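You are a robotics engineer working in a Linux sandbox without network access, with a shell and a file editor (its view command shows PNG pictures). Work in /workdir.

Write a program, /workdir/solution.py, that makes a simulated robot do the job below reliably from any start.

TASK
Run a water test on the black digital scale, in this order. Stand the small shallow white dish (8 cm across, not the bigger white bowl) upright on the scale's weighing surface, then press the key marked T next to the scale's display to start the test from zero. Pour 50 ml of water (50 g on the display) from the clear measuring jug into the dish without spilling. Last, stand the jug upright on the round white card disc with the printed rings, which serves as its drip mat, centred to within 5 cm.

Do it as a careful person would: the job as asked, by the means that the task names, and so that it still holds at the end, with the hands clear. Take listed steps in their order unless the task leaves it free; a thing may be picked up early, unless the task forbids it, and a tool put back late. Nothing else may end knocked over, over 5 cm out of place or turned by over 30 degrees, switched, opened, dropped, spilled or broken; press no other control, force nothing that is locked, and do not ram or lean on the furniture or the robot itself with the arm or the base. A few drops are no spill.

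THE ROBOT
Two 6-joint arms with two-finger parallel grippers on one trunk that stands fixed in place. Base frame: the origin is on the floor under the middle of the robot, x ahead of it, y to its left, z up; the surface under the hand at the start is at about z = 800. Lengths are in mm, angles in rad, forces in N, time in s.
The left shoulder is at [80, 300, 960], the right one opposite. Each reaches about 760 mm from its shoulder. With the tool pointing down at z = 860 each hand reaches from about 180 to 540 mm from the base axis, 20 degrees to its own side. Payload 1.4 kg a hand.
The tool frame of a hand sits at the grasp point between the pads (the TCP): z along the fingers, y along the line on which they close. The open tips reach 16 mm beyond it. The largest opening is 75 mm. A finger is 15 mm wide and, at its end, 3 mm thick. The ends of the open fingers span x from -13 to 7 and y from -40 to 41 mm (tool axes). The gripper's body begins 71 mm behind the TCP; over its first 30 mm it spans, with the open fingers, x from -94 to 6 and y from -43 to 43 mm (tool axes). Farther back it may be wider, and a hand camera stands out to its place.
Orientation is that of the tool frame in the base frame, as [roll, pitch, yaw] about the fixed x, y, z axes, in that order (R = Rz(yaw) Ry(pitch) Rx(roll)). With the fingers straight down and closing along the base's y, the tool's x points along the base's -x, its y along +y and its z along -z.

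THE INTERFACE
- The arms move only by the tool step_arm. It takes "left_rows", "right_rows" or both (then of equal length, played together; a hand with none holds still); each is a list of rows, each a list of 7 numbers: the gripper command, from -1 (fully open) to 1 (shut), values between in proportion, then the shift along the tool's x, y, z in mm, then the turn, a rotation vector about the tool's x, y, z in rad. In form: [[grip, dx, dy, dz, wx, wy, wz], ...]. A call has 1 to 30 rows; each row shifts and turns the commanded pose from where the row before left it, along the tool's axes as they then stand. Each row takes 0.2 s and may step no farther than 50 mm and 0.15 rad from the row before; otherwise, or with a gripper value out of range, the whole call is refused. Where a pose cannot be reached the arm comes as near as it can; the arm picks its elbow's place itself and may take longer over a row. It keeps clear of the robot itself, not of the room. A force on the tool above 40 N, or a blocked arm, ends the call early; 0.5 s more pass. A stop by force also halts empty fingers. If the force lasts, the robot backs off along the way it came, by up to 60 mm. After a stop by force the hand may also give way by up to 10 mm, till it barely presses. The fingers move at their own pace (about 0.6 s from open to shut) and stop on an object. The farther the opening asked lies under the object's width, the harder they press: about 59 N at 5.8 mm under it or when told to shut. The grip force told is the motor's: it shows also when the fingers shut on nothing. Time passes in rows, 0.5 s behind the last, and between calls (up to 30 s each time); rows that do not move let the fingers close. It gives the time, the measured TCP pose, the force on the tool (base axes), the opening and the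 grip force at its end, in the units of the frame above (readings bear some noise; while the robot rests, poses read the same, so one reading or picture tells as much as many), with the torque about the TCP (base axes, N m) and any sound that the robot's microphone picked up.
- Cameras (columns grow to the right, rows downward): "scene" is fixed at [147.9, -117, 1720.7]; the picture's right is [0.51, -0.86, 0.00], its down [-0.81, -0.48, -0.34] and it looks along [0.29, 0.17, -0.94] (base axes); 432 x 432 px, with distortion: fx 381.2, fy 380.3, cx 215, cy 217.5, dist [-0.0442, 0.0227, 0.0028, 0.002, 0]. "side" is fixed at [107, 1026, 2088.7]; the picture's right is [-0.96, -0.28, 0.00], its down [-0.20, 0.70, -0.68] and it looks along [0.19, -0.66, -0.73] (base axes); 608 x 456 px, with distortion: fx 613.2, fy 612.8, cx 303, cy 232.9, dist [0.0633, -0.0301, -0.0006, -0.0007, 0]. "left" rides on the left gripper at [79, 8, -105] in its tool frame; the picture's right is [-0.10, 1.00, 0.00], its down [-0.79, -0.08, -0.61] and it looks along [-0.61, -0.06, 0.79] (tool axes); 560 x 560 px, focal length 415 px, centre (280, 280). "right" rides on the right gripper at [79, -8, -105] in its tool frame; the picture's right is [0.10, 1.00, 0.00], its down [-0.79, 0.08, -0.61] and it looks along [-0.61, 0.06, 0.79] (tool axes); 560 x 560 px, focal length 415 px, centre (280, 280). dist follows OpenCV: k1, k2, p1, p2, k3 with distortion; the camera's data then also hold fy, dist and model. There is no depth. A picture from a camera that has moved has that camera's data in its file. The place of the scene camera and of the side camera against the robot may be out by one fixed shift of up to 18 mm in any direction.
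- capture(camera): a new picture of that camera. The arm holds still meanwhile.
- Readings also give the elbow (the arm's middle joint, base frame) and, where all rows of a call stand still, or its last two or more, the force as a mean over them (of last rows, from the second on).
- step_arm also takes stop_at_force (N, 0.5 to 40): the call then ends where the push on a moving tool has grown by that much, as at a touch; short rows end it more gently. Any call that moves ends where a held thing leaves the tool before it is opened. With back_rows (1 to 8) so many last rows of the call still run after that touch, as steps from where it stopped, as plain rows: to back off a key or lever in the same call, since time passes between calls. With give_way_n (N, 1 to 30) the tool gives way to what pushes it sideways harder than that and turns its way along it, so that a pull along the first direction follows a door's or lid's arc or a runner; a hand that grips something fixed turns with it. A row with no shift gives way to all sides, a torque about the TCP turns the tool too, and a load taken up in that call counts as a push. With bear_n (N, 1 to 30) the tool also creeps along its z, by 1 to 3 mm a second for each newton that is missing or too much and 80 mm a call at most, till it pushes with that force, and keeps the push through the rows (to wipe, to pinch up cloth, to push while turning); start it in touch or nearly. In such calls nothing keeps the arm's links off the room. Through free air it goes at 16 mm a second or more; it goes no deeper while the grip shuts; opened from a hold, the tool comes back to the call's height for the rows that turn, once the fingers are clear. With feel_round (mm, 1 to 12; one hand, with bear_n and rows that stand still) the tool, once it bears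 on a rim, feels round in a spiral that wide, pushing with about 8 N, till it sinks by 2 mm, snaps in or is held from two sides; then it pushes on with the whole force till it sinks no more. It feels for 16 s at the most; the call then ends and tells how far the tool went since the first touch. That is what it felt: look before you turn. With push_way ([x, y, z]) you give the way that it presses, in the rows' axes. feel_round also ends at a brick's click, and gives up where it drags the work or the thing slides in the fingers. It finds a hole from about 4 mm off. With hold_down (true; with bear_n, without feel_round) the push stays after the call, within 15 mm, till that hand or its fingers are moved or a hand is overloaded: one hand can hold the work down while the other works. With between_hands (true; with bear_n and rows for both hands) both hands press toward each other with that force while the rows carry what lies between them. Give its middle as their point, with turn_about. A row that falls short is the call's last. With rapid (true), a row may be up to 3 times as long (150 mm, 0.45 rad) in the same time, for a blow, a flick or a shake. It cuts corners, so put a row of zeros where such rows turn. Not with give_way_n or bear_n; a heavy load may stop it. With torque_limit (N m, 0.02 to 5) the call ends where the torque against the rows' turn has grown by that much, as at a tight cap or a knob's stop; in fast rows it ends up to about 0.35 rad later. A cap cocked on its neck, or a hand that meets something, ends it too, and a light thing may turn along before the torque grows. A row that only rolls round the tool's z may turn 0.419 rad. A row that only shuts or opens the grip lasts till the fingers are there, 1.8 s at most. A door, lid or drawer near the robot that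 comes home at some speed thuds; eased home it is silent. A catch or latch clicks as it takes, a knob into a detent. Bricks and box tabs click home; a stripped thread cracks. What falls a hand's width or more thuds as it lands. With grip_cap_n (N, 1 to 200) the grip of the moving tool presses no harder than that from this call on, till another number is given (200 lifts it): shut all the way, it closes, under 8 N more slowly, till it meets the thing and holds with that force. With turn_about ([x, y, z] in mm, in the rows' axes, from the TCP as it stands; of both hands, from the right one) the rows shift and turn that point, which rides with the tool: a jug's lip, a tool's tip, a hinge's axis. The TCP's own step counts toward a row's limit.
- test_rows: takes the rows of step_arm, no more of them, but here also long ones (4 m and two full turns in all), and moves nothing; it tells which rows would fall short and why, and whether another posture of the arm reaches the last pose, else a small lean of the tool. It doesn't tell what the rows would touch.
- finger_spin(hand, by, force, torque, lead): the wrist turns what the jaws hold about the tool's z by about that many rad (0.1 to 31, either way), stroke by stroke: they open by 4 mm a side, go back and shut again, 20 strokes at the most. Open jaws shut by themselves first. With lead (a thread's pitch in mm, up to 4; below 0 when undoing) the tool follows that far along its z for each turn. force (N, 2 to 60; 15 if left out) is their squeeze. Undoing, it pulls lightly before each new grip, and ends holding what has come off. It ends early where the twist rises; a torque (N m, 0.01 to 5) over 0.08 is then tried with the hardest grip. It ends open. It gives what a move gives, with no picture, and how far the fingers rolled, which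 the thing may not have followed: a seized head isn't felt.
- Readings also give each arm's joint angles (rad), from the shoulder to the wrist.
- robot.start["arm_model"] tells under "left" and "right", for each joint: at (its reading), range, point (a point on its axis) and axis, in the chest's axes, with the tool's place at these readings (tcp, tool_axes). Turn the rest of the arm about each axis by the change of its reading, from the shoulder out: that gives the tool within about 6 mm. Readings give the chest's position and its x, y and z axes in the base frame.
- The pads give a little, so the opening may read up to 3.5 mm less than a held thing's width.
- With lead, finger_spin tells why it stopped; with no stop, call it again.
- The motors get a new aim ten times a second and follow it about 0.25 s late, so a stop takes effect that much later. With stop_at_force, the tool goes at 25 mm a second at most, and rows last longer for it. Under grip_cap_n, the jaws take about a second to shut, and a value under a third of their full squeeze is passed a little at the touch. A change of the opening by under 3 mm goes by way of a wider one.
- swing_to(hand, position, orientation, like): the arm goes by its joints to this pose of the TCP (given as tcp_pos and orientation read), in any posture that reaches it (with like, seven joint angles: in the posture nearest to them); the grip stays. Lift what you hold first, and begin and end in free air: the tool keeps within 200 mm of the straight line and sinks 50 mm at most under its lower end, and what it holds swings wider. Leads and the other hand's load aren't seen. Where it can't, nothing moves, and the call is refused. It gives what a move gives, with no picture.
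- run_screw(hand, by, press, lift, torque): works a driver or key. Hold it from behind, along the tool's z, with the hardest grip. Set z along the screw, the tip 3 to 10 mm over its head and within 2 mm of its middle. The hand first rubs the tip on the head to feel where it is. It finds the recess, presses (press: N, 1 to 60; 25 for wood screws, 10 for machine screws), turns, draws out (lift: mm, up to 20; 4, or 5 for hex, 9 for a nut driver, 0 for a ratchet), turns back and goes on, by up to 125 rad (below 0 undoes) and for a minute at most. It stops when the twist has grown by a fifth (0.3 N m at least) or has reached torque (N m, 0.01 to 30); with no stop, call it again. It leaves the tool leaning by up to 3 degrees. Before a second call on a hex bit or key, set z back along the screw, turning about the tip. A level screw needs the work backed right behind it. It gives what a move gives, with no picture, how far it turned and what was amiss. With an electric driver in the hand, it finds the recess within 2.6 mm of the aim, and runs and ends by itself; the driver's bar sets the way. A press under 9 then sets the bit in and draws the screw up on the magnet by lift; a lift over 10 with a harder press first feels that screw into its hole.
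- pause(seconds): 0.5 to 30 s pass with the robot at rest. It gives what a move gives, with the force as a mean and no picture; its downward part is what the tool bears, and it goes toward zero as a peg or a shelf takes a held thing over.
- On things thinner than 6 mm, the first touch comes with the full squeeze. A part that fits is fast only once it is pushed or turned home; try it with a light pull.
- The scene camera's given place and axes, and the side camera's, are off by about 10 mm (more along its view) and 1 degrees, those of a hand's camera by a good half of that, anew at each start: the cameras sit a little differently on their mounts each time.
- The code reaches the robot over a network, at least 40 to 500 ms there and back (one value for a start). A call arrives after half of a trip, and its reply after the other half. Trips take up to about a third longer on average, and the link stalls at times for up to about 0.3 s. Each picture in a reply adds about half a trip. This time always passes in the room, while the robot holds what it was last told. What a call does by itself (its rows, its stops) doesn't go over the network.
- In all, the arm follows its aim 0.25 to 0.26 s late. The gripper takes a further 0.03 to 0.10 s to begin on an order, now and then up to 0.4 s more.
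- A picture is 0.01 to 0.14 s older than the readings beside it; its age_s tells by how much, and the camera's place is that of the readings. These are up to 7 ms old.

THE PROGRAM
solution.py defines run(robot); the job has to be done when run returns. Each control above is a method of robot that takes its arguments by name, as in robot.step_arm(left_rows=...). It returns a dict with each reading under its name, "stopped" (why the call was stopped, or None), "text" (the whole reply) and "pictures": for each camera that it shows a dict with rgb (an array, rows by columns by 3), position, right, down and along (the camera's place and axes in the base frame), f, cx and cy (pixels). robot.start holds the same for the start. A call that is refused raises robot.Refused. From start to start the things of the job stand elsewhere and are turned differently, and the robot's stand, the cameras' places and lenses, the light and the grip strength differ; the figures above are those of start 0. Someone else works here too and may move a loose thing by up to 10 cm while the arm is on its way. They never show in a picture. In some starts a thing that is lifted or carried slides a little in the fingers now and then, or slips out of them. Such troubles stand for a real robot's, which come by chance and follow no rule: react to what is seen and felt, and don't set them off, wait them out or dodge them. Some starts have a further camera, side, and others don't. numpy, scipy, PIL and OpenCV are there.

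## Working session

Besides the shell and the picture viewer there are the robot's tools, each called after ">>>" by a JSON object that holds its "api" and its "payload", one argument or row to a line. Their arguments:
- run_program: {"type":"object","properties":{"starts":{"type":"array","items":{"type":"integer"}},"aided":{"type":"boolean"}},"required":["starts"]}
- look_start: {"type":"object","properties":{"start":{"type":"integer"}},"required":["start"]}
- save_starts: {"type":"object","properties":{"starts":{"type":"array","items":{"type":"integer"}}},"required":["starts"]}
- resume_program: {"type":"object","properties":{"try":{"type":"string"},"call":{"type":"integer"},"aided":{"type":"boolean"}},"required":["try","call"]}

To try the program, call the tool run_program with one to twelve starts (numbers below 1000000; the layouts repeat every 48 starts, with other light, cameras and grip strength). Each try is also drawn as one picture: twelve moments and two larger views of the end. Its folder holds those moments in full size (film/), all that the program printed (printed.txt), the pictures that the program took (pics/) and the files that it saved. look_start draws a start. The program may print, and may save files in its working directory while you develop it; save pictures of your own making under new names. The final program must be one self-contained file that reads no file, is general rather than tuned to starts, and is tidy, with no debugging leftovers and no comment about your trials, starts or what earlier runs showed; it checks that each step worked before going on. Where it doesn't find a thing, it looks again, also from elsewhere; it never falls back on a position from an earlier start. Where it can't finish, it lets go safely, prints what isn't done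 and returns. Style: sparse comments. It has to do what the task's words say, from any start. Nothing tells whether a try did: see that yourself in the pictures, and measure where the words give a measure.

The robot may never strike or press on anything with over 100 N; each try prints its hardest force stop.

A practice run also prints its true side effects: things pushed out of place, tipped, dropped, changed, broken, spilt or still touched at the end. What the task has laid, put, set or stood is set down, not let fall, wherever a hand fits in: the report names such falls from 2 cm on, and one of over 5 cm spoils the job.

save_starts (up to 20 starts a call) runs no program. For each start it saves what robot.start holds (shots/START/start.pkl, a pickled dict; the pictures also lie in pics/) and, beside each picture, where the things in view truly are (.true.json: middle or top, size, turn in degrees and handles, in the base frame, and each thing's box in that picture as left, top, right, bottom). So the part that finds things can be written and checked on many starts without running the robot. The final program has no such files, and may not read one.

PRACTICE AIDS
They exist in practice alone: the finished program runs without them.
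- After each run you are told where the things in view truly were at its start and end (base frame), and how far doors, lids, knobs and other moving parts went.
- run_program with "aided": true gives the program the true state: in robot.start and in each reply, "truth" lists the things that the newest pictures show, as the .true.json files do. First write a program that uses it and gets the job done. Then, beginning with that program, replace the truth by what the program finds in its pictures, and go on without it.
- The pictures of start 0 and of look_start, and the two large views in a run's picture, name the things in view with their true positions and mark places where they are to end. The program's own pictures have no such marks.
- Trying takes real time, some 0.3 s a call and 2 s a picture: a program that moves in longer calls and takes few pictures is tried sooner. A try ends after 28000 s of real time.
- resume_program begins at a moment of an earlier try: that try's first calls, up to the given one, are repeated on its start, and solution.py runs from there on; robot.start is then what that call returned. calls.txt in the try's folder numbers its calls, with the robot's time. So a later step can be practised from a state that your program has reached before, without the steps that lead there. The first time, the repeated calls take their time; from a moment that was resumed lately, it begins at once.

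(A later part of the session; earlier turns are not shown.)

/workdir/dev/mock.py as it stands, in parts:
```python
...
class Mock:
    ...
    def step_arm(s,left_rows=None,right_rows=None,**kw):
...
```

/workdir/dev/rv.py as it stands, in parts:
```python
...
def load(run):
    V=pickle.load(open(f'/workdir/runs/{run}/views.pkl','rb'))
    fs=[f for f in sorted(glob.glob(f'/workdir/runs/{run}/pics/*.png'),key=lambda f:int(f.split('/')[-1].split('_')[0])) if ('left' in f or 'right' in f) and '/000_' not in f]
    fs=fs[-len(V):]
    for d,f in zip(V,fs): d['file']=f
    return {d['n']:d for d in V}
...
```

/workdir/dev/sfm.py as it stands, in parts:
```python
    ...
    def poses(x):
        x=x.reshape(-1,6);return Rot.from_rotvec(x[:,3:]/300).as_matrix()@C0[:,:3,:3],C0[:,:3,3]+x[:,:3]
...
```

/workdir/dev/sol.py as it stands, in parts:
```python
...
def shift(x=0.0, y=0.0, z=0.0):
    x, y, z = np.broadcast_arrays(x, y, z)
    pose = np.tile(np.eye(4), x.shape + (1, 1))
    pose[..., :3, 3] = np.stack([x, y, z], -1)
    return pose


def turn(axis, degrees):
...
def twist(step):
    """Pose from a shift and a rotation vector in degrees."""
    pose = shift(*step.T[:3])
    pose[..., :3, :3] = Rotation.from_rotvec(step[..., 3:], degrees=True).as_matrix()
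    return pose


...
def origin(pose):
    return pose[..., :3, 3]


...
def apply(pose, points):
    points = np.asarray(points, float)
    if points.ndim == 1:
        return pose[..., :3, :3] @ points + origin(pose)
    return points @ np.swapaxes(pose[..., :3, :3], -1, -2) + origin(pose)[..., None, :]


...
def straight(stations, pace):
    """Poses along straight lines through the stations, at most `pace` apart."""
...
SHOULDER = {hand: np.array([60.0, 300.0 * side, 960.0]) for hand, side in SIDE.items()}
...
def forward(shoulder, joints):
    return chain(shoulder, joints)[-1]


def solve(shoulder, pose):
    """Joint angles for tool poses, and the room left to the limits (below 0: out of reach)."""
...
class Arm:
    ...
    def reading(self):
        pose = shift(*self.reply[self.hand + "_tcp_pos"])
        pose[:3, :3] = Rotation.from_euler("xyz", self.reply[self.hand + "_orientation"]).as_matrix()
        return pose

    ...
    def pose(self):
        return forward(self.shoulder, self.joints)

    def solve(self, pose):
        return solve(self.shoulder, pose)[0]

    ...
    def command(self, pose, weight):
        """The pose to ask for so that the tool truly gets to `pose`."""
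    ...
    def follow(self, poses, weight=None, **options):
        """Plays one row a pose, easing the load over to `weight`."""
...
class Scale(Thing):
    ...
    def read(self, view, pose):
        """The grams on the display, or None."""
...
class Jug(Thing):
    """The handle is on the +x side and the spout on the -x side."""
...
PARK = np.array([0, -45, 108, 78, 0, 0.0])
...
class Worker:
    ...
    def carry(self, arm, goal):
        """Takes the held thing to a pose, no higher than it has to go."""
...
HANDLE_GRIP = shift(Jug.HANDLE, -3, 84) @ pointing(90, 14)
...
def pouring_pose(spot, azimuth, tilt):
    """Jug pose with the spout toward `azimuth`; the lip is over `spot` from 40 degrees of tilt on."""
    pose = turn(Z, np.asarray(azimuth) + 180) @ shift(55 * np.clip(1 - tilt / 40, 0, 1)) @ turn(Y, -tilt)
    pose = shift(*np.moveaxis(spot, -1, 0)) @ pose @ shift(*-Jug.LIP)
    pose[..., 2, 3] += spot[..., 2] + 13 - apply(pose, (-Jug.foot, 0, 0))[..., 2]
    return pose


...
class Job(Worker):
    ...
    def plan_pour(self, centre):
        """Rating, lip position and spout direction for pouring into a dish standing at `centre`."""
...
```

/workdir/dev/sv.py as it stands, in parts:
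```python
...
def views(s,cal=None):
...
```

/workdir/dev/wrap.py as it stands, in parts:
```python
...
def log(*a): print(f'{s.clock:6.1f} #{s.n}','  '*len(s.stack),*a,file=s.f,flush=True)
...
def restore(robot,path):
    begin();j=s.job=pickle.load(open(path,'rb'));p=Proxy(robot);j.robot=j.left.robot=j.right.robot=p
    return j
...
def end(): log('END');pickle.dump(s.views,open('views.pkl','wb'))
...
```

View /workdir/runs/024_start13/film.png

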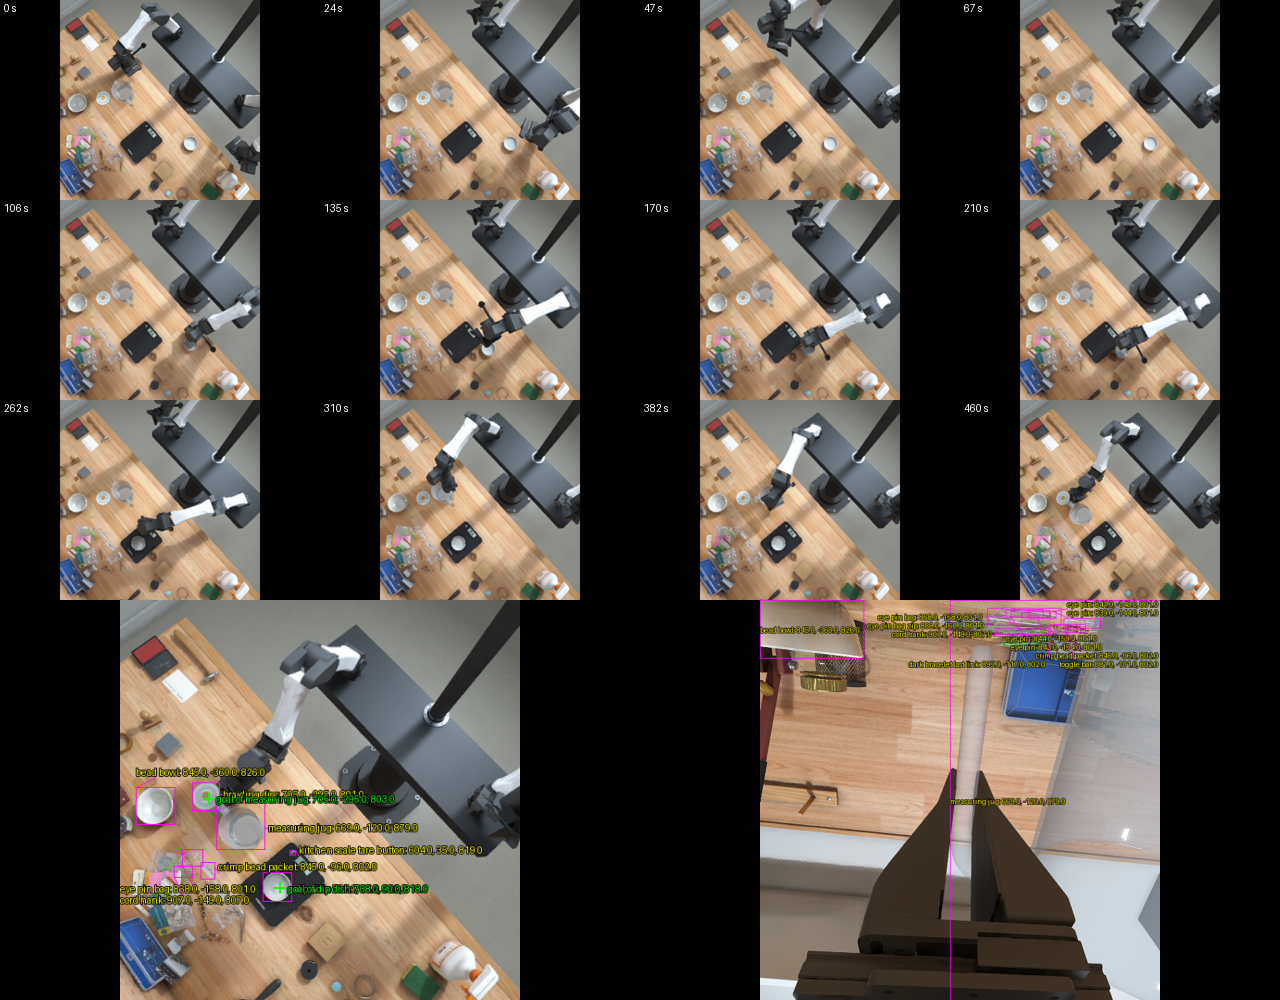

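```bash
cd /workdir; ls runs/024_start13 runs/024_start23; tail -5 runs/024_start23/log.txt; sed -n 255,262p runs/024_start13/calls.txt | cut -c1-300; ls runs/024_start13/pics | tail -4
cat > dev/exp2.py <<'E'
import sol,numpy as np,time,pickle
from sol import *
import wrap as W
def run(robot):
    j=W.restore(robot,'/workdir/runs/024_start13/snap171.pkl');arm=j.right
    arm.reply=j.robot.start;j.left.reply=j.robot.start
    arm.sent=arm.reading()
    def show(tag):
        r=arm.reply;q=solve(SHOULDER['right'],arm.reading())[0];c=solve(SHOULDER['right'],arm.sent)[0]
        W.log(tag,'tcp',origin(arm.reading()),'cmd-read',origin(arm.sent)-origin(arm.reading()),'q',q,'dq',c-q,'F',r['right_force'],r['right_ft_torque'])
    V=pickle.load(open('/workdir/runs/024_start13/views.pkl','rb'))[-1]
    j.jug.pose=V['poses']['jug'];j.dish.pose=V['poses']['dish']
    arm.aim=j.jug.pose@HANDLE_GRIP;arm.held=j.jug;arm.grip=HANDLE_GRIP;arm.opening=0;arm.weight=6.;arm.weight_at=apply(inv(arm.grip),Jug.weight_at)
    arm.wanted=arm.solve(arm.aim)-arm.offset;arm.sent=arm.command(arm.aim,6.)
    j.left.aim=forward(j.left.shoulder,PARK)
    show('start')
    f=arm.follow
    def chunks(poses,*a,**k):
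        for i in range(0,len(poses),4):
            sent=None
            try: f(poses[i:i+4],*a,**k)
            finally: show(i);W.log(arm.reply['text'][:400].replace('\n',' ') if arm.reply['stopped'] else '')
    arm.follow=chunks
    _,spot,az=j.plan_pour(origin(j.dish.pose))
    try: j.carry(arm,pouring_pose(spot,az,0))
    except Failure: pass
    W.end()
E
cat > solution.py <<'E'
import sys; sys.path.insert(0,'/workdir/dev')
from exp2 import run
E
```

```text
runs/024_start13:
cal.pkl
calls.txt
film
film.png
log.txt
pics
printed.txt
snap109.pkl
snap152.pkl
snap171.pkl
snap50.pkl
snap70.pkl
solution.py
views.pkl

runs/024_start23:
cal.pkl
log.txt
pics
printed.txt
snap49.pkl
solution.py
  75.7 #49  place_dish
  75.7 #49    locate left dish
 106.4 #52      search dish 0.76 err [-0.3 -0.3  0. ] tilt 0/0
 106.4 #52    grasp left dish  left
 109.4 #54        refine dish 0.81 err [-0.1 -1.   0. ] tilt 0/0
255 417.6 s step_arm
256 422.4 s step_arm
257 424.2 s step_arm
258 430.8 s step_arm
259 435.2 s step_arm
260 438.0 s step_arm
261 440.7 s step_arm
262 443.4 s step_arm
289_left.json
289_left.png
291_left.json
291_left.png
```

>>> {"api": "resume_program", "payload": {
  "try": "024_start13",
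  "call": 257,
  "aided": true
}}

```text
start 13: the program ran to its end; ended at 434 s after 7 calls; force stops 0; side effects: jug is still touched; picture: runs/025_start13/film.png
truly, at the start (base frame, mm): dip dish middle [464.0, 293.0, 815.0], turned 136.0 degrees; kitchen scale pan top [708.0, 90.0, 818.0], turned -90.0 degrees; kitchen scale tare button middle [604.0, 35.0, 819.0], slid to -0.0 (shut 0.0, open 2.0); measuring jug middle [579.0, -193.0, 872.0], turned 82.0 degrees; braiding disc middle [705.0, -295.0, 801.0], turned -120.0 degrees; spray bottle middle [455.0, 575.0, 935.0], turned -180.0 degrees; spray bottle trigger middle [492.0, 575.0, 1025.0], turned to -0.0 degrees (shut 0.0, open 20.0); sponge middle [565.0, 575.0, 816.0]; steel bench block middle [695.0, -520.0, 810.0], turned -85.0 degrees; chasing hammer middle [423.0, -747.0, 812.0], turned 88.0 degrees; order card middle [535.0, -685.0, 800.0], turned -87.0 degrees; copper blank middle [765.0, -525.0, 801.0], turned -90.0 degrees; rubber stamp middle [690.0, -630.0, 839.0], turned -10.0 degrees; silver bangle middle [695.0, 480.0, 804.0], turned -90.0 degrees
truly, at the end (base frame, mm): dip dish middle [705.0, 85.0, 833.0], turned 129.0 degrees; kitchen scale pan top [708.0, 90.0, 818.0], turned -90.0 degrees; kitchen scale tare button middle [604.0, 35.0, 819.0], slid to -0.0 (shut 0.0, open 2.0); measuring jug middle [718.0, -41.0, 906.0], turned -78.0 degrees; braiding disc middle [705.0, -295.0, 801.0], turned -120.0 degrees; crimp bead packet middle [845.0, -96.0, 802.0], turned -90.0 degrees; eye pin bag middle [868.0, -158.0, 801.0], turned -90.0 degrees; crimp tube packet middle [853.0, -18.0, 804.0], turned -90.0 degrees; cord hank middle [907.0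, -149.0, 807.0], turned -90.0 degrees; green zip bag middle [912.0, -159.0, 807.0], turned -90.0 degrees; kitchen scale middle [690.0, 90.0, 809.0], turned -90.0 degrees; dark bracelet fifth link middle [926.0, -25.0, 803.0], turned to -0.0 degrees (shut 0.0, open 100.0); glitter yarn hank middle [941.0, -181.0, 803.0], turned -90.0 degrees; large zip bag middle [939.0, -207.0, 804.0], turned -90.0 degrees; dark bracelet fourth link middle [930.0, -14.0, 802.0], turned to -0.0 degrees (shut 0.0, open 100.0); head pin bag middle [881.0, 55.0, 803.0], turned -90.0 degrees
truly, parts that move: kitchen scale tare button slides from 0 (shut) to 2 (open) mm: -0 at the start, -0 to 1.5 on the way, -0 at the end; spray bottle trigger turns from 0 (shut) to 20 (open) degrees: -0 at the start, -0 to -0 on the way, -0 at the end; tweezer leg turns from 0 (shut) to 8 (open) degrees: -0 at the start, -0 to -0 on the way, -0 at the end; amber bracelet second link turns from 0 (shut) to 100 (open) degrees: -0 at the start, -0 to -0 on the way, -0 at the end; dark bracelet fifth link turns from 0 (shut) to 100 (open) degrees: -0 at the start, -0 to -0 on the way, -0 at the end; dark bracelet fourth link turns from 0 (shut) to 100 (open) degrees: -0 at the start, -0 to -0 on the way, -0 at the end
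```

```bash
cd /workdir; grep -v "^ *[0-9.]* #[0-9]* *$" runs/025_start13/log.txt | cut -c1-260
```

```text
 424.2 #0  start tcp [ 642.  -199.2  909.2] cmd-read [-2.4  1.2 30.9] q [ -3.1  46.2  88.7 -23.  -57.9 -23. ] dq [-0.5 -2.5 -0.4 -0.6 -3.   1.7] F [-3.3, 0.1, -5.2] [-0.14, -0.27, -0.19]
 425.6 #1    0 tcp [ 643.9 -199.1  915.7] cmd-read [-1.7  0.9 53.8] q [ -3.   45.8  86.9 -19.6 -57.7 -23.8] dq [-0.5 -4.6 -0.9 -0.5 -3.1  2.4] F [8.6, -1.4, -9.3] [-0.28, -0.49, 0.05]
 426.9 #2    4 tcp [ 654.4 -189.4  927.4] cmd-read [-2.8  1.7 53.3] q [ -1.   44.5  87.9 -23.5 -51.3 -19.6] dq [-0.4 -4.8  0.1 -2.  -2.3  3.4] F [2.2, -1.5, -7.6] [-0.37, -0.57, 0.0]
 428.3 #3    8 tcp [ 672.7 -177.4  931.5] cmd-read [ 0.4  1.9 62.8] q [  2.5  44.4  89.7 -30.9 -38.2 -12.3] dq [-0.4 -4.8 -0.1 -3.1 -1.8  3.2] F [6.9, 0.0, -6.2] [-0.43, -0.41, -0.02]
 429.7 #4    12 tcp [ 687.7 -163.5  937.6] cmd-read [ 7.3  3.4 69.4] q [  6.7  44.4  89.6 -33.6 -24.1  -7.7] dq [-0.4 -3.4 -1.6 -5.1 -1.5  3.6] F [-9.0, -0.6, -4.0] [-0.53, -0.35, 0.0]
 431.0 #5    16 tcp [ 702.8 -145.7  950.2] cmd-read [ 7.4  3.5 69.8] q [ 11.3  45.5  86.7 -34.6  -9.9  -3.6] dq [-0.3 -3.  -1.7 -5.3 -0.8  3.6] F [-7.1, -1.6, -4.4] [-0.51, -0.3, -0.01]
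 432.4 #6    20 tcp [ 716.6 -124.9  952.5] cmd-read [ 6.8  3.3 76.6] q [ 16.2  48.9  80.1 -31.8   5.3   0.2] dq [-0.3 -3.4 -1.3 -6.3 -0.9  3.5] F [-9.0, -3.8, -5.2] [-0.51, -0.33, 0.02]
 433.6 #7    24 tcp [ 722.2 -114.1  953.6] cmd-read [ 7.2  3.8 77.9] q [ 18.5  51.1  75.8 -29.9  12.3   2. ] dq [-0.2 -3.3 -1.5 -6.6 -0.3  3.6] F [-7.9, -2.9, -4.8] [-0.51, -0.23, -0.03]
 433.6 #7  carried off [4.1 5.4 3.7] [ 0.4 -1.6  0.3] gap 9.8 held err [4.2 0.6 1.6] tilt 2/2 yaw -5 [830.0, 983.0]
 433.6 #7  END
```

```bash
cd /workdir; python - <<'E'
s=open('dev/exp2.py').read()
i=s.index("    f=arm.follow")
s=s[:i]+'''    def go(tag,poses,n=30,**k):
        for i in range(0,len(poses),n):
            try: arm.follow(poses[i:i+n],**k)
            except Failure: show(f'{tag} {i} STOP');return False
        show(tag);return True
    J=j.jug.pose;G=arm.grip
    def at(x,y,z,yaw): return shift(x,y,800+z)@turn(Z,yaw)@G
    go('lift',straight([arm.aim,shift(z=25)@arm.aim],6),3)
    near=arm.aim;far=at(700,-60,35,-85)
    go('out chunks',straight([arm.aim,far],13),4)
    go('back+out long',straight([far,near,far],19))
    go('further',straight([far,at(750,-70,35,-85)],8),3)
    go('further2',straight([arm.aim,at(780,-75,35,-85)],8),3)
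    go('back',straight([arm.aim,at(680,-140,25,-85)],13),4)
    go('down',straight([arm.aim,at(680,-140,-2,-85)],5))
    go('unload',[arm.aim]*5,weight=0)
    ok=go('load slow',[arm.aim]*28,weight=6.)
    if ok:
        go('unload',[arm.aim]*5,weight=0)
        ok=go('load fast',[arm.aim]*5,weight=6.)
        if ok: go('lift',straight([arm.aim,shift(z=40)@arm.aim],6))
    W.end()
'''
open('dev/exp2.py','w').write(s)
E
```

```text
(no output)
```

>>> {"api": "resume_program", "payload": {
  "try": "024_start13",
  "call": 257,
  "aided": true
}}

```text
start 13: the program ran to its end; ended at 459 s after 16 calls; force stops 0; side effects: jug is still touched; picture: runs/026_start13/film.png
truly, at the start (base frame, mm): dip dish middle [464.0, 293.0, 815.0], turned 136.0 degrees; kitchen scale pan top [708.0, 90.0, 818.0], turned -90.0 degrees; kitchen scale tare button middle [604.0, 35.0, 819.0], slid to -0.0 (shut 0.0, open 2.0); measuring jug middle [579.0, -193.0, 872.0], turned 82.0 degrees; braiding disc middle [705.0, -295.0, 801.0], turned -120.0 degrees; spray bottle middle [455.0, 575.0, 935.0], turned -180.0 degrees; spray bottle trigger middle [492.0, 575.0, 1025.0], turned to -0.0 degrees (shut 0.0, open 20.0); sponge middle [565.0, 575.0, 816.0]; steel bench block middle [695.0, -520.0, 810.0], turned -85.0 degrees; chasing hammer middle [423.0, -747.0, 812.0], turned 88.0 degrees; order card middle [535.0, -685.0, 800.0], turned -87.0 degrees; copper blank middle [765.0, -525.0, 801.0], turned -90.0 degrees; rubber stamp middle [690.0, -630.0, 839.0], turned -10.0 degrees; silver bangle middle [695.0, 480.0, 804.0], turned -90.0 degrees
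truly, at the end (base frame, mm): dip dish middle [705.0, 85.0, 833.0], turned 129.0 degrees; kitchen scale pan top [708.0, 90.0, 818.0], turned -90.0 degrees; kitchen scale tare button middle [604.0, 35.0, 819.0], slid to -0.0 (shut 0.0, open 2.0); measuring jug middle [685.0, -159.0, 873.0], turned -81.0 degrees; braiding disc middle [705.0, -295.0, 801.0], turned -120.0 degrees; eye pin middle [841.0, -148.0, 801.0], turned -88.0 degrees; eye pin middle [839.0, -144.0, 801.0], turned -90.0 degrees; eye pin middle [843.0, -154.0, 801.0], turned -87.0 degrees; bead bowl middle [845.0, -360.0, 826.0], turned -90.0 degrees; eye pin bag middle [868.0, -158.0, 801.0], turned -90.0 degrees; crimp bead packet middle [845.0, -96.0, 802.0], turned -90.0 degrees; eye pin bag zip middle [888.0, -160.0, 801.0], turned to -0.0 degrees (shut 0.0, open 80.0); green bag zip middle [919.0, -187.0, 809.0], turned to -0.0 degrees (shut 0.0, open 80.0); cord hank middle [907.0, -149.0, 807.0], turned -90.0 degrees; green zip bag middle [912.0, -159.0, 807.0], turned -90.0 degrees; toggle bar middle [881.0, -101.0, 802.0], turned -90.0 degrees
truly, parts that move: kitchen scale tare button slides from 0 (shut) to 2 (open) mm: -0 at the start, -0 to -0 on the way, -0 at the end; spray bottle trigger turns from 0 (shut) to 20 (open) degrees: -0 at the start, -0 to -0 on the way, -0 at the end; dark bracelet last link turns from 0 (shut) to 100 (open) degrees: -0 at the start, -0 to -0 on the way, -0 at the end; earring hook turns from 0 (shut) to 80 (open) degrees: 0 at the start, 0 to 0 on the way, 0 at the end; dark bracelet tenth link turns from 0 (shut) to 100 (open) degrees: -0 at the start, -0 to -0 on the way, -0 at the end; eye pin bag zip turns from 0 (shut) to 80 (open) degrees: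 -0 at the start, -0 to -0 on the way, -0 at the end; green bag zip turns from 0 (shut) to 80 (open) degrees: -0 at the start, -0 to -0 on the way, -0 at the end
```

```bash
cd /workdir; cut -c1-220 runs/026_start13/log.txt
```

```text
 424.2 #0  start tcp [ 642.  -199.2  909.2] cmd-read [-2.4  1.2 30.9] q [ -3.1  46.2  88.7 -23.  -57.9 -23. ] dq [-0.5 -2.5 -0.4 -0.6 -3.   1.7] F [-3.3, 0.1, -5.2] [-0.14, -0.27, -0.19]
 426.3 #2  lift tcp [ 642.9 -198.7  918.5] cmd-read [-0.9  0.6 54.8] q [ -3.   45.3  87.2 -19.6 -57.8 -23.6] dq [-0.6 -4.5 -1.5  0.2 -3.1  2.2] F [0.2, -1.0, -9.3] [-0.28, -0.55, -0.04]
 430.9 #5  STOPPED stopped in row 4 (right hand): the arm was blocked; the commanded pose is now the measured one
 430.9 #5  out chunks 8 STOP tcp [ 673.4 -170.6  918.7] cmd-read [0. 0. 0.] q [  7.7  42.5  95.7 -35.6 -17.7  -6.9] dq [0. 0. 0. 0. 0. 0.] F [-0.6, -0.3, -0.9] [-0.08, -0.11, -0.04]
 438.7 #7  STOPPED stopped in row 1 (right hand): the arm was blocked; the commanded pose is now the measured one
 438.7 #7  back+out long 0 STOP tcp [ 687.8 -154.5  926.7] cmd-read [0. 0. 0.] q [ 16.1  44.2  88.3 -28.   12.2   0.6] dq [0. 0. 0. 0. 0. 0.] F [0.1, -0.2, -2.4] [-0.39, -0.18, -0.02]
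 442.2 #10  further tcp [ 752.9 -161.2 1015.7] cmd-read [ 7.3  4.2 23.2] q [ 13.4  50.9  68.9 -30.3   9.7   4.1] dq [ 0.   0.9 -3.5 -1.3 -0.7  0.3] F [-10.2, -1.6, -5.1] [-0.54, -0.19, -0.04]
 444.2 #12  further2 tcp [ 780.9 -167.7 1021.8] cmd-read [ 7.   4.7 21.7] q [ 12.   57.9  54.3 -22.9   8.3   4. ] dq [ 0.1  1.6 -4.3 -1.3 -0.6  0. ] F [-12.6, -2.4, -7.3] [-0.56, -0.17, -0.11]
 446.2 #13  STOPPED stopped in row 4 (right hand): the arm was blocked; the commanded pose is now the measured one
 446.2 #13  back 0 STOP tcp [ 731.1 -198.   928.3] cmd-read [0. 0. 0.] q [ 10.3  50.8  77.7 -26.5   7.    1.1] dq [0. 0. 0. 0. 0. 0.] F [0.9, -0.1, -5.5] [-0.55, -0.4, 0.05]
 450.0 #14  STOPPED stopped in row 14 (right hand): the arm was blocked; the commanded pose is now the measured one
 450.0 #14  down 0 STOP tcp [ 684.9 -234.9  917.6] cmd-read [0. 0. 0.] q [  6.8  43.7 100.5 -48.    3.8   1.5] dq [0. 0. 0. 0. 0. 0.] F [-1.0, -0.6, -1.0] [-0.23, 0.06, 0.03]
 451.8 #15  unload tcp [ 684.2 -235.1  915.8] cmd-read [ -1.6  -1.7 -10.4] q [  6.7  44.1 101.1 -49.5   3.5   2. ] dq [-0.   0.5 -0.1  1.3  0.3 -0.2] F [-3.2, -1.3, 0.4] [-0.18, 0.2, 0.11]
 458.5 #16  STOPPED stopped in row 28 (right hand): the arm was blocked; the commanded pose is now the measured one
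 458.5 #16  load slow 0 STOP tcp [ 684.5 -235.8  914.8] cmd-read [0. 0. 0.] q [  6.7  44.3 101.1 -49.9   3.5   2.1] dq [0. 0. 0. 0. 0. 0.] F [-0.3, 0.6, -1.1] [-0.13, 0.04, 0.11]
 458.5 #16  END
```

```bash
cd /workdir; python - <<'E'
s=open('dev/exp2.py').read()
i=s.index("    def go(")
s=s[:i]+'''    def raw(tag,rows):
        arm.reply=j.robot.step_arm(right_rows=rows)
        for r in rows: arm.sent=arm.sent@twist(np.r_[r[1:4],np.degrees(r[4:])])
        if arm.reply['stopped']: arm.sent=arm.reading()
        show(tag)
    def go(tag,poses,n=30,**k):
        for i in range(0,len(poses),n):
            try: arm.follow(poses[i:i+n],**k)
            except Failure:
                show(f'{tag} {i} STOP of {len(poses[i:i+n])}');W.log(arm.reply['text'][:300].replace(chr(10),' | '))
                raw('zero',[[1,0,0,0,0,0,0]]*5);raw('zero',[[1,0,0,0,0,0,0]]*15)
                d=arm.sent[:3,:3].T@[0,0,5.];raw('up20',[[1,*d.tolist(),0,0,0]]*4);raw('down20',[[1,*(-d).tolist(),0,0,0]]*4)
                d=arm.sent[:3,:3].T@[-8,0,0.];raw('in80',[[1,*d.tolist(),0,0,0]]*10);raw('zero',[[1,0,0,0,0,0,0]]*25)
                W.end();raise SystemExit
            show(f'{tag} {i}')
    G=arm.grip
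    def at(x,y,z,yaw): return shift(x,y,800+z)@turn(Z,yaw)@G
    try:
        go('lift',straight([arm.aim,shift(z=90)@arm.aim],10),3)
        near=arm.aim;far=at(700,-60,90,-85)
        go('out long',straight([arm.aim,far],13))
        go('hold1',[far]);go('hold5',[far]*5)
        go('further',straight([far,at(790,-70,90,-85)],8),3)
        go('back',straight([arm.aim,near],13))
        go('down',straight([arm.aim,shift(z=-75)@near],10))
        go('out+up',straight([arm.aim,at(760,-70,120,-85)],13))
        W.end()
    except SystemExit: pass
'''
open('dev/exp2.py','w').write(s)
E
```

```text
(no output)
```

>>> {"api": "resume_program", "payload": {
  "try": "024_start13",
  "call": 257,
  "aided": true
}}

```text
start 13: the program ran to its end; ended at 452 s after 14 calls; force stops 0; side effects: jug is still touched; picture: runs/027_start13/film.png
truly, at the start (base frame, mm): dip dish middle [464.0, 293.0, 815.0], turned 136.0 degrees; kitchen scale pan top [708.0, 90.0, 818.0], turned -90.0 degrees; kitchen scale tare button middle [604.0, 35.0, 819.0], slid to -0.0 (shut 0.0, open 2.0); measuring jug middle [579.0, -193.0, 872.0], turned 82.0 degrees; braiding disc middle [705.0, -295.0, 801.0], turned -120.0 degrees; spray bottle middle [455.0, 575.0, 935.0], turned -180.0 degrees; spray bottle trigger middle [492.0, 575.0, 1025.0], turned to -0.0 degrees (shut 0.0, open 20.0); sponge middle [565.0, 575.0, 816.0]; steel bench block middle [695.0, -520.0, 810.0], turned -85.0 degrees; chasing hammer middle [423.0, -747.0, 812.0], turned 88.0 degrees; order card middle [535.0, -685.0, 800.0], turned -87.0 degrees; copper blank middle [765.0, -525.0, 801.0], turned -90.0 degrees; rubber stamp middle [690.0, -630.0, 839.0], turned -10.0 degrees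; silver bangle middle [695.0, 480.0, 804.0], turned -90.0 degrees
truly, at the end (base frame, mm): dip dish middle [705.0, 85.0, 833.0], turned 129.0 degrees; kitchen scale pan top [708.0, 90.0, 818.0], turned -90.0 degrees; kitchen scale tare button middle [604.0, 35.0, 819.0], slid to -0.0 (shut 0.0, open 2.0); measuring jug middle [764.0, -80.0, 987.0], turned -80.0 degrees; braiding disc middle [705.0, -295.0, 801.0], turned -120.0 degrees; eye pin bag middle [868.0, -158.0, 801.0], turned -90.0 degrees; crimp bead packet middle [845.0, -96.0, 802.0], turned -90.0 degrees; cord hank middle [907.0, -149.0, 807.0], turned -90.0 degrees; green zip bag middle [912.0, -159.0, 807.0], turned -90.0 degrees; crimp tube packet middle [853.0, -18.0, 804.0], turned -90.0 degrees; large zip bag middle [939.0, -207.0, 804.0], turned -90.0 degrees; glitter yarn hank middle [941.0, -181.0, 803.0], turned -90.0 degrees; twine hank middle [944.0, -215.0, 803.0], turned -90.0 degrees; bead bowl middle [845.0, -360.0, 826.0], turned -90.0 degrees; dark bracelet fifth link middle [926.0, -25.0, 803.0], turned to -0.0 degrees (shut 0.0, open 100.0); large bag zip middle [963.0, -236.0, 803.0], turned to -0.0 degrees (shut 0.0, open 80.0)
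truly, parts that move: kitchen scale tare button slides from 0 (shut) to 2 (open) mm: -0 at the start, -0 to -0 on the way, -0 at the end; spray bottle trigger turns from 0 (shut) to 20 (open) degrees: -0 at the start, -0 to -0 on the way, -0 at the end; dark bracelet last link turns from 0 (shut) to 100 (open) degrees: -0 at the start, -0 to -0 on the way, -0 at the end; earring hook turns from 0 (shut) to 80 (open) degrees: 0 at the start, 0 to 0 on the way, 0 at the end; dark bracelet tenth link turns from 0 (shut) to 100 (open) degrees: -0 at the start, -0 to -0 on the way, -0 at the end; dark bracelet fifth link turns from 0 (shut) to 100 (open) degrees: -0 at the start, -0 to -0 on the way, -0 at the end; large bag zip turns from 0 (shut) to 80 (open) degrees: -0 at the start, -0 to -0 on the way, -0 at the end
```

```bash
cd /workdir; cut -c1-330 runs/027_start13/log.txt | sed 's/  */ /g'
```

```text
 424.2 #0 start tcp [ 642. -199.2 909.2] cmd-read [-2.4 1.2 30.9] q [ -3.1 46.2 88.7 -23. -57.9 -23. ] dq [-0.5 -2.5 -0.4 -0.6 -3. 1.7] F [-3.3, 0.1, -5.2] [-0.14, -0.27, -0.19]
 425.3 #1 lift 0 tcp [ 644.4 -199.3 922.3] cmd-read [-2.5 1.2 53. ] q [ -3. 45.1 86.6 -19.1 -57.8 -24.1] dq [-0.5 -4.5 -1.1 -0. -3. 2.7] F [-0.1, -0.2, -9.7] [-0.29, -0.69, -0.01]
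 426.5 #2 lift 3 tcp [ 644.6 -199.4 950. ] cmd-read [-4.7 1.4 53.2] q [ -3. 42.4 84.8 -14.9 -57.8 -23.9] dq [-0.5 -4.4 -1.4 0.5 -3. 2.5] F [0.0, -1.0, -9.3] [-0.32, -0.63, -0.04]
 427.6 #3 lift 6 tcp [ 644.4 -199.2 976.6] cmd-read [-6.7 1.3 54.4] q [ -3. 40.2 82.1 -9.8 -57.9 -24. ] dq [-0.5 -4.4 -1.6 0.5 -2.9 2.6] F [-0.3, 0.3, -8.1] [-0.29, -0.66, -0.04]
 428.4 #4 lift 9 tcp [ 643.1 -199. 984.5] cmd-read [-6.1 1.2 55.7] q [ -3. 39.3 81.5 -8.1 -57.7 -24. ] dq [-0.5 -4.2 -2.1 0.5 -3.1 2.6] F [-4.6, 1.0, -8.7] [-0.29, -0.71, 0.03]
 433.2 #5 out long 0 tcp [ 700.2 -143.6 1010.1] cmd-read [ 6.2 2.3 78.6] q [ 16.8 39.9 81.9 -24.5 12.8 2. ] dq [-0.3 -2.9 -2.4 -6.1 -0.6 3.7] F [-13.0, -4.4, -6.6] [-0.55, -0.24, 0.03]
 433.9 #6 hold1 0 tcp [ 700.4 -143.5 1010.1] cmd-read [ 6. 2.2 78.6] q [ 16.7 39.9 81.9 -24.5 12.5 2. ] dq [-0.3 -3. -2.4 -6.1 -0.3 3.7] F [-6.8, -3.2, -6.4] [-0.52, -0.19, 0.02]
 435.5 #7 hold5 0 tcp [ 700.5 -143.4 1010.1] cmd-read [ 5.9 2.1 78.6] q [ 16.8 40. 81.8 -24.4 12.6 2. ] dq [-0.3 -3. -2.3 -6.2 -0.4 3.7] F [-6.7, -2.5, -6.9] [-0.57, -0.22, -0.02]
 436.7 #8 further 0 tcp [ 723.4 -148.1 1012.2] cmd-read [ 5.8 -1.6 79.6] q [ 15.6 44.6 73.5 -21. 11.6 1.9] dq [-0.7 -3. -2.3 -6.1 -1.1 3.1] F [-10.9, -2.5, -8.4] [-0.45, -0.29, -0.07]
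 437.9 #9 further 3 tcp [ 746.1 -150.9 1014.1] cmd-read [ 4.1 -2.2 80.7] q [ 14.7 50.1 63.4 -16.4 10.6 1.7] dq [-0.7 -3.2 -1.8 -6.6 -1. 2.9] F [-7.7, -1.3, -5.7] [-0.5, -0.16, -0.07]
 439.0 #10 further 6 tcp [ 767. -153.3 1016.1] cmd-read [ 3.8 -3. 81.7] q [ 13.9 56.1 51.9 -11. 9.9 1.7] dq [-0.7 -3. -2. -6.6 -1.1 2.7] F [-15.6, -3.7, -7.2] [-0.48, -0.24, -0.06]
 440.2 #11 further 9 tcp [ 789.6 -155.6 1023.2] cmd-read [ 0.9 -4. 77.3] q [13.2 65.1 33.9 -3.1 9.4 1.1] dq [-0.8 -3.4 -0.9 -6.5 -1.3 3. ] F [-20.7, -4.6, -8.1] [-0.48, -0.29, -0.06]
 445.0 #12 back 0 tcp [ 643. -196.8 981.6] cmd-read [-5.6 -1.3 58.7] q [ -2.6 39.3 82. -8.5 -57. -23.8] dq [-0.9 -4.2 -2.6 0.8 -3.8 1.8] F [2.3, 0.4, -8.2] [-0.27, -0.46, -0.13]
 447.2 #13 down 0 tcp [ 644.6 -196.3 925. ] cmd-read [-4.4 -2. 21.3] q [ -2.7 44.8 87.4 -20.8 -57.6 -24.2] dq [-0.9 -1.7 0.1 -1. -3.2 2.2] F [-4.7, 0.4, -0.6] [-0.21, -0.19, -0.05]
 451.9 #14 out+up 0 tcp [ 759.8 -153.8 1044.4] cmd-read [-0.5 0.5 82.4] q [14. 53. 51.3 -7.6 9.9 1.3] dq [-0.3 -3.4 -2. -6. -0.4 3.7] F [-14.6, -4.8, -8.1] [-0.53, -0.22, 0.0]
 451.9 #14 END
```

```bash
cd /workdir; python - <<'E'
s=open('dev/exp2.py').read()
i=s.index("    def go(")
s=s[:i]+'''    def dz(v,n=1): return [[1,*(arm.sent[:3,:3].T@[0,0,float(v)]).tolist(),0,0,0]]*n
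    def rot(axis,v,n=1): return [[1,0,0,0,*(arm.sent[:3,:3].T@np.radians(axis)*v).tolist()]]*n
    raw('down',dz(-10,5))
    for k in range(24):
        raw('press',dz(-5))
        if arm.reply['stopped']: break
    raw('zero',dz(0,3))
    raw('down+up',dz(-10,11)+dz(0,5)+dz(10,11))
    raw('zero',dz(0,3))
    raw('up55',dz(11,5))
    for k in range(12):
        raw('up',dz(5))
        if arm.reply['stopped']: break
    W.end()
'''
open('dev/exp2.py','w').write(s)
E
```

```text
(no output)
```

>>> {"api": "resume_program", "payload": {
  "try": "024_start13",
  "call": 257,
  "aided": true
}}

```text
start 13: the program ran to its end; ended at 458 s after 38 calls; force stops 2, the hardest at 41 N; side effects: jug is still touched; picture: runs/028_start13/film.png
truly, at the start (base frame, mm): dip dish middle [464.0, 293.0, 815.0], turned 136.0 degrees; kitchen scale pan top [708.0, 90.0, 818.0], turned -90.0 degrees; kitchen scale tare button middle [604.0, 35.0, 819.0], slid to -0.0 (shut 0.0, open 2.0); measuring jug middle [579.0, -193.0, 872.0], turned 82.0 degrees; braiding disc middle [705.0, -295.0, 801.0], turned -120.0 degrees; spray bottle middle [455.0, 575.0, 935.0], turned -180.0 degrees; spray bottle trigger middle [492.0, 575.0, 1025.0], turned to -0.0 degrees (shut 0.0, open 20.0); sponge middle [565.0, 575.0, 816.0]; steel bench block middle [695.0, -520.0, 810.0], turned -85.0 degrees; chasing hammer middle [423.0, -747.0, 812.0], turned 88.0 degrees; order card middle [535.0, -685.0, 800.0], turned -87.0 degrees; copper blank middle [765.0, -525.0, 801.0], turned -90.0 degrees; rubber stamp middle [690.0, -630.0, 839.0], turned -10.0 degrees; silver bangle middle [695.0, 480.0, 804.0], turned -90.0 degrees
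truly, at the end (base frame, mm): dip dish middle [705.0, 85.0, 833.0], turned 129.0 degrees; kitchen scale pan top [708.0, 90.0, 818.0], turned -90.0 degrees; kitchen scale tare button middle [604.0, 35.0, 819.0], slid to -0.0 (shut 0.0, open 2.0); measuring jug middle [594.0, -171.0, 943.0], turned -24.0 degrees; braiding disc middle [705.0, -295.0, 801.0], turned -120.0 degrees; eye pin bag middle [868.0, -158.0, 801.0], turned -90.0 degrees; crimp bead packet middle [845.0, -96.0, 802.0], turned -90.0 degrees; bead bowl middle [845.0, -360.0, 826.0], turned -90.0 degrees; cord hank middle [907.0, -149.0, 807.0], turned -90.0 degrees; green zip bag middle [912.0, -159.0, 807.0], turned -90.0 degrees; crimp tube packet middle [853.0, -18.0, 804.0], turned -90.0 degrees; large zip bag middle [939.0, -207.0, 804.0], turned -90.0 degrees; glitter yarn hank middle [941.0, -181.0, 803.0], turned -90.0 degrees; twine hank middle [944.0, -215.0, 803.0], turned -90.0 degrees; kitchen scale middle [690.0, 90.0, 809.0], turned -90.0 degrees; large bag zip middle [963.0, -236.0, 803.0], turned to -0.0 degrees (shut 0.0, open 80.0)
truly, parts that move: kitchen scale tare button slides from 0 (shut) to 2 (open) mm: -0 at the start, -0 to -0 on the way, -0 at the end; spray bottle trigger turns from 0 (shut) to 20 (open) degrees: -0 at the start, -0 to -0 on the way, -0 at the end; dark bracelet last link turns from 0 (shut) to 100 (open) degrees: -0 at the start, -0 to -0 on the way, -0 at the end; earring hook turns from 0 (shut) to 80 (open) degrees: 0 at the start, 0 to 0 on the way, 0 at the end; dark bracelet tenth link turns from 0 (shut) to 100 (open) degrees: -0 at the start, -0 to -0 on the way, -0 at the end; large bag zip turns from 0 (shut) to 80 (open) degrees: -0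 at the start, -0 to -0 on the way, -0 at the end
```

```bash
cd /workdir; sed 's/  */ /g; s/ q \[[^]]*\]//' runs/028_start13/log.txt | cut -c1-150
```

```text
 424.2 #0 start tcp [ 642. -199.2 909.2] cmd-read [-2.4 1.2 30.9] dq [-0.5 -2.5 -0.4 -0.6 -3. 1.7] F [-3.3, 0.1, -5.2] [-0.14, -0.27, -0.19]
 425.7 #1 down tcp [ 643.3 -195.2 904.3] cmd-read [ -3.7 -2.8 -14.2] dq [-0.2 0.7 1.5 -0.6 0.1 -2.8] F [-4.3, -1.7, 6.9] [-0.01, 0.8, 0.23]
 426.5 #2 press tcp [ 644.5 -194.9 902.7] cmd-read [ -4.9 -3.1 -17.6] dq [-0.2 0.7 2. -0.5 0.3 -3.5] F [-4.0, -2.6, 6.8] [0.02, 0.9, 0.19]
 427.3 #3 press tcp [ 644.9 -194.9 901.4] cmd-read [ -5.3 -3.1 -21.3] dq [-0.1 1. 2. -0.3 0.4 -4. ] F [-6.0, -1.4, 9.7] [0.09, 1.09, 0.26]
 428.0 #4 press tcp [ 645.4 -195.1 900.5] cmd-read [ -5.8 -2.9 -25.4] dq [-0.1 1.3 2.2 -0.4 0.7 -4.4] F [-3.0, -1.1, 9.1] [0.17, 1.03, 0.26]
 428.8 #5 press tcp [ 645.7 -194.7 900.1] cmd-read [ -6.1 -3.3 -30. ] dq [-0. 1.7 2.3 -0.2 1. -4.9] F [-4.1, -2.6, 8.7] [0.13, 1.16, 0.31]
 429.6 #6 press tcp [ 645.8 -194.5 899.6] cmd-read [ -6.2 -3.5 -34.5] dq [ 0.1 1.9 2.5 0.2 1.7 -5.3] F [-4.4, -1.1, 9.9] [0.25, 1.14, 0.22]
 430.3 #7 press tcp [ 646. -194.2 899.2] cmd-read [ -6.4 -3.8 -39.1] dq [ 0.1 2.2 2.6 0.3 2.1 -5.5] F [-5.6, -3.3, 10.6] [0.19, 1.28, 0.23]
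 431.1 #8 press tcp [ 646. -193.9 898.8] cmd-read [ -6.4 -4.1 -43.7] dq [ 0.1 2.6 2.6 0.6 2.5 -5.8] F [-5.1, -2.6, 12.1] [0.27, 1.27, 0.23]
 431.8 #9 press tcp [ 646.2 -193.4 898.4] cmd-read [ -6.6 -4.6 -48.3] dq [ 0.2 2.9 2.7 1. 3. -6.3] F [-6.1, -3.4, 13.6] [0.25, 1.33, 0.28]
 432.6 #10 press tcp [ 646.8 -192.5 898. ] cmd-read [ -7.2 -5.5 -52.9] dq [ 0.2 3.1 3. 1.3 3.4 -6.8] F [-5.9, -3.3, 14.1] [0.21, 1.35, 0.29]
 433.4 #11 press tcp [ 647. -192.2 897.6] cmd-read [ -7.4 -5.8 -57.5] dq [ 0.2 3.5 2.9 1.5 3.7 -6.9] F [-6.5, -2.7, 14.4] [0.29, 1.39, 0.24]
 434.1 #12 press tcp [ 647.5 -191.7 897.4] cmd-read [ -7.9 -6.3 -62.3] dq [ 0.2 3.7 3.3 1.7 4.4 -7.2] F [-4.9, -3.8, 16.5] [0.36, 1.49, 0.27]
 434.9 #13 press tcp [ 647.9 -191.4 896.9] cmd-read [ -8.3 -6.6 -66.8] dq [ 0.2 4.2 3.3 1.5 4.6 -7.2] F [-9.5, -3.0, 18.4] [-0.87, 1.84, 0.03]
 435.7 #14 press tcp [ 648. -191.5 896.5] cmd-read [ -8.4 -6.5 -71.4] dq [ 0.3 4.9 3.3 0.9 4.8 -7.3] F [-11.0, -2.6, 20.4] [-1.59, 2.12, -0.12]
 436.4 #15 press tcp [ 648.9 -191.8 895.8] cmd-read [ -9.3 -6.2 -75.7] dq [ 0.3 5.4 3.4 0.5 4.7 -7.9] F [-11.7, -3.8, 22.6] [-2.16, 2.56, -0.08]
 437.2 #16 press tcp [ 649.8 -192.2 895.6] cmd-read [-10.2 -5.8 -80.5] dq [ 0.4 5.9 3.6 -0.1 4.7 -8.5] F [-12.2, -3.8, 23.9] [-2.49, 2.83, -0.27]
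 437.9 #17 press tcp [ 651.1 -192.6 895.4] cmd-read [-11.5 -5.4 -85.3] dq [ 0.4 6.3 4. -0.7 4.8 -9.1] F [-14.1, -5.1, 26.6] [-2.75, 3.09, -0.4]
 438.7 #18 press tcp [ 651.9 -193.4 895. ] cmd-read [-12.3 -4.6 -89.9] dq [ 0.5 7. 3.9 -1.2 4.7 -9.6] F [-14.8, -3.8, 28.5] [-3.25, 3.44, -0.69]
 439.4 #19 press tcp [ 653. -193.7 894.5] cmd-read [-13.4 -4.3 -94.4] dq [ 0.5 7.4 4.1 -1.5 4.6 -10.5] F [-16.7, -3.8, 29.9] [-3.74, 3.66, -1.09]
 440.2 #20 press tcp [ 654. -194.2 894.3] cmd-read [-14.4 -3.8 -99.2] dq [ 0.5 8.1 4. -2.1 4.4 -10.8] F [-16.6, -3.8, 31.5] [-3.92, 3.91, -1.19]
 441.0 #21 press tcp [ 655.3 -194.6 891.1] cmd-read [ -15.7 -3.4 -101. ] dq [ 0.6 8.4 4.1 -2.5 4.1 -11.4] F [-19.3, -3.8, 32.0] [-4.34, 4.11, -1.56]
 441.9 #22 STOPPED stopped in row 1 (right hand): the force on the tool passed its limit at 40 N (the readings are from after the stop); the commanded
 441.9 #22 press tcp [ 654.7 -196.2 902.2] cmd-read [0. 0. 0.] dq [0. 0. 0. 0. 0. 0.] F [-1.9, 0.0, 4.8] [-1.65, 1.05, -0.5]
 443.0 #23 zero tcp [ 655. -196.4 902.3] cmd-read [-0.3 0.2 -0.1] dq [-0. 0. -0. -0. -0.1 0.1] F [-3.2, -0.9, 5.7] [-1.61, 0.88, -0.58]
 445.6 #24 STOPPED stopped in row 11 (right hand): the force on the tool passed its limit at 41 N (the readings are from after the stop); the commande
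 445.6 #24 down+up tcp [ 660.8 -203.8 906.9] cmd-read [0. 0. 0.] dq [0. 0. 0. 0. 0. 0.] F [2.0, -1.2, 1.8] [-1.41, 0.71, -0.73]
 446.8 #25 zero tcp [ 660.9 -203.9 907.1] cmd-read [-0.1 0.1 -0.2] dq [ 0. 0. -0.1 0. -0.1 0.1] F [0.5, -1.5, 2.8] [-1.52, 0.76, -0.71]
 448.3 #26 up55 tcp [ 660. -203.5 911.3] cmd-read [ 0.8 -0.3 50.6] dq [-0.3 -3.7 -2.2 0.3 -1.7 4.9] F [4.7, -1.0, -10.4] [-0.2, -0.58, 0.03]
 449.1 #27 up tcp [ 660.1 -203.5 917.5] cmd-read [ 0.7 -0.3 49.4] dq [-0.3 -3.4 -2.6 0.6 -1.8 5. ] F [8.8, -0.8, -11.2] [-0.21, -0.51, 0.03]
 449.8 #28 up tcp [ 660.1 -204.1 922.2] cmd-read [ 0.7 0.3 49.7] dq [-0.3 -3.4 -2.7 0.4 -1.7 5. ] F [4.2, -0.1, -9.2] [-0.24, -0.55, -0.02]
 450.6 #29 up tcp [ 659.6 -203.9 924.4] cmd-read [ 1.2 0.1 52.5] dq [-0.3 -3.4 -3.1 0.5 -1.9 5. ] F [0.7, -0.9, -9.5] [-0.3, -0.6, -0.02]
 451.4 #30 up tcp [ 659.5 -203.8 928.1] cmd-read [ 1.3 0. 53.8] dq [-0.3 -3.4 -3.3 0.5 -1.9 5. ] F [-1.6, 0.3, -8.8] [-0.22, -0.57, -0.02]
 452.1 #31 up tcp [ 659.3 -203.5 933.4] cmd-read [ 1.5 -0.3 53.5] dq [-0.4 -3.1 -3.7 0.6 -2. 5. ] F [1.7, -0.1, -9.2] [-0.28, -0.57, -0.02]
 453.0 #32 up tcp [ 660.1 -204. 937.6] cmd-read [ 0.7 0.2 54.3] dq [-0.3 -3.3 -3.5 0.6 -2. 5. ] F [7.4, -0.4, -10.9] [-0.2, -0.53, -0.05]
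 453.8 #33 up tcp [ 659.6 -203. 942.3] cmd-read [ 1.2 -0.8 54.6] dq [-0.4 -3.1 -3.9 0.7 -2. 5. ] F [-4.3, 0.5, -8.9] [-0.25, -0.62, 0.0]
 454.5 #34 up tcp [ 660.1 -203.4 947.5] cmd-read [ 0.7 -0.4 54.4] dq [-0.4 -3. -4. 0.8 -2.1 5. ] F [0.0, -0.6, -8.4] [-0.25, -0.57, -0.02]
 455.3 #35 up tcp [ 660.7 -203.4 952.7] cmd-read [ 0.1 -0.4 54.2] dq [-0.4 -3. -3.9 0.8 -2.1 5. ] F [0.3, 0.0, -8.8] [-0.23, -0.61, -0.04]
 456.0 #36 up tcp [ 661.7 -203.8 957.5] cmd-read [-0.9 0. 54.4] dq [-0.3 -3.2 -3.6 0.5 -1.9 5.3] F [-0.6, -0.2, -8.5] [-0.25, -0.61, -0.01]
 456.9 #37 up tcp [ 661.2 -203.3 963.2] cmd-read [-0.4 -0.5 53.7] dq [-0.4 -2.8 -4.2 0.9 -2.1 5.3] F [-6.5, 0.3, -7.6] [-0.25, -0.66, -0.02]
 457.7 #38 up tcp [ 661.4 -203.6 966.9] cmd-read [-0.6 -0.2 55. ] dq [-0.4 -2.8 -4.4 0.9 -2.1 5.3] F [0.3, 0.0, -7.7] [-0.23, -0.58, -0.01]
 457.7 #38 END
```

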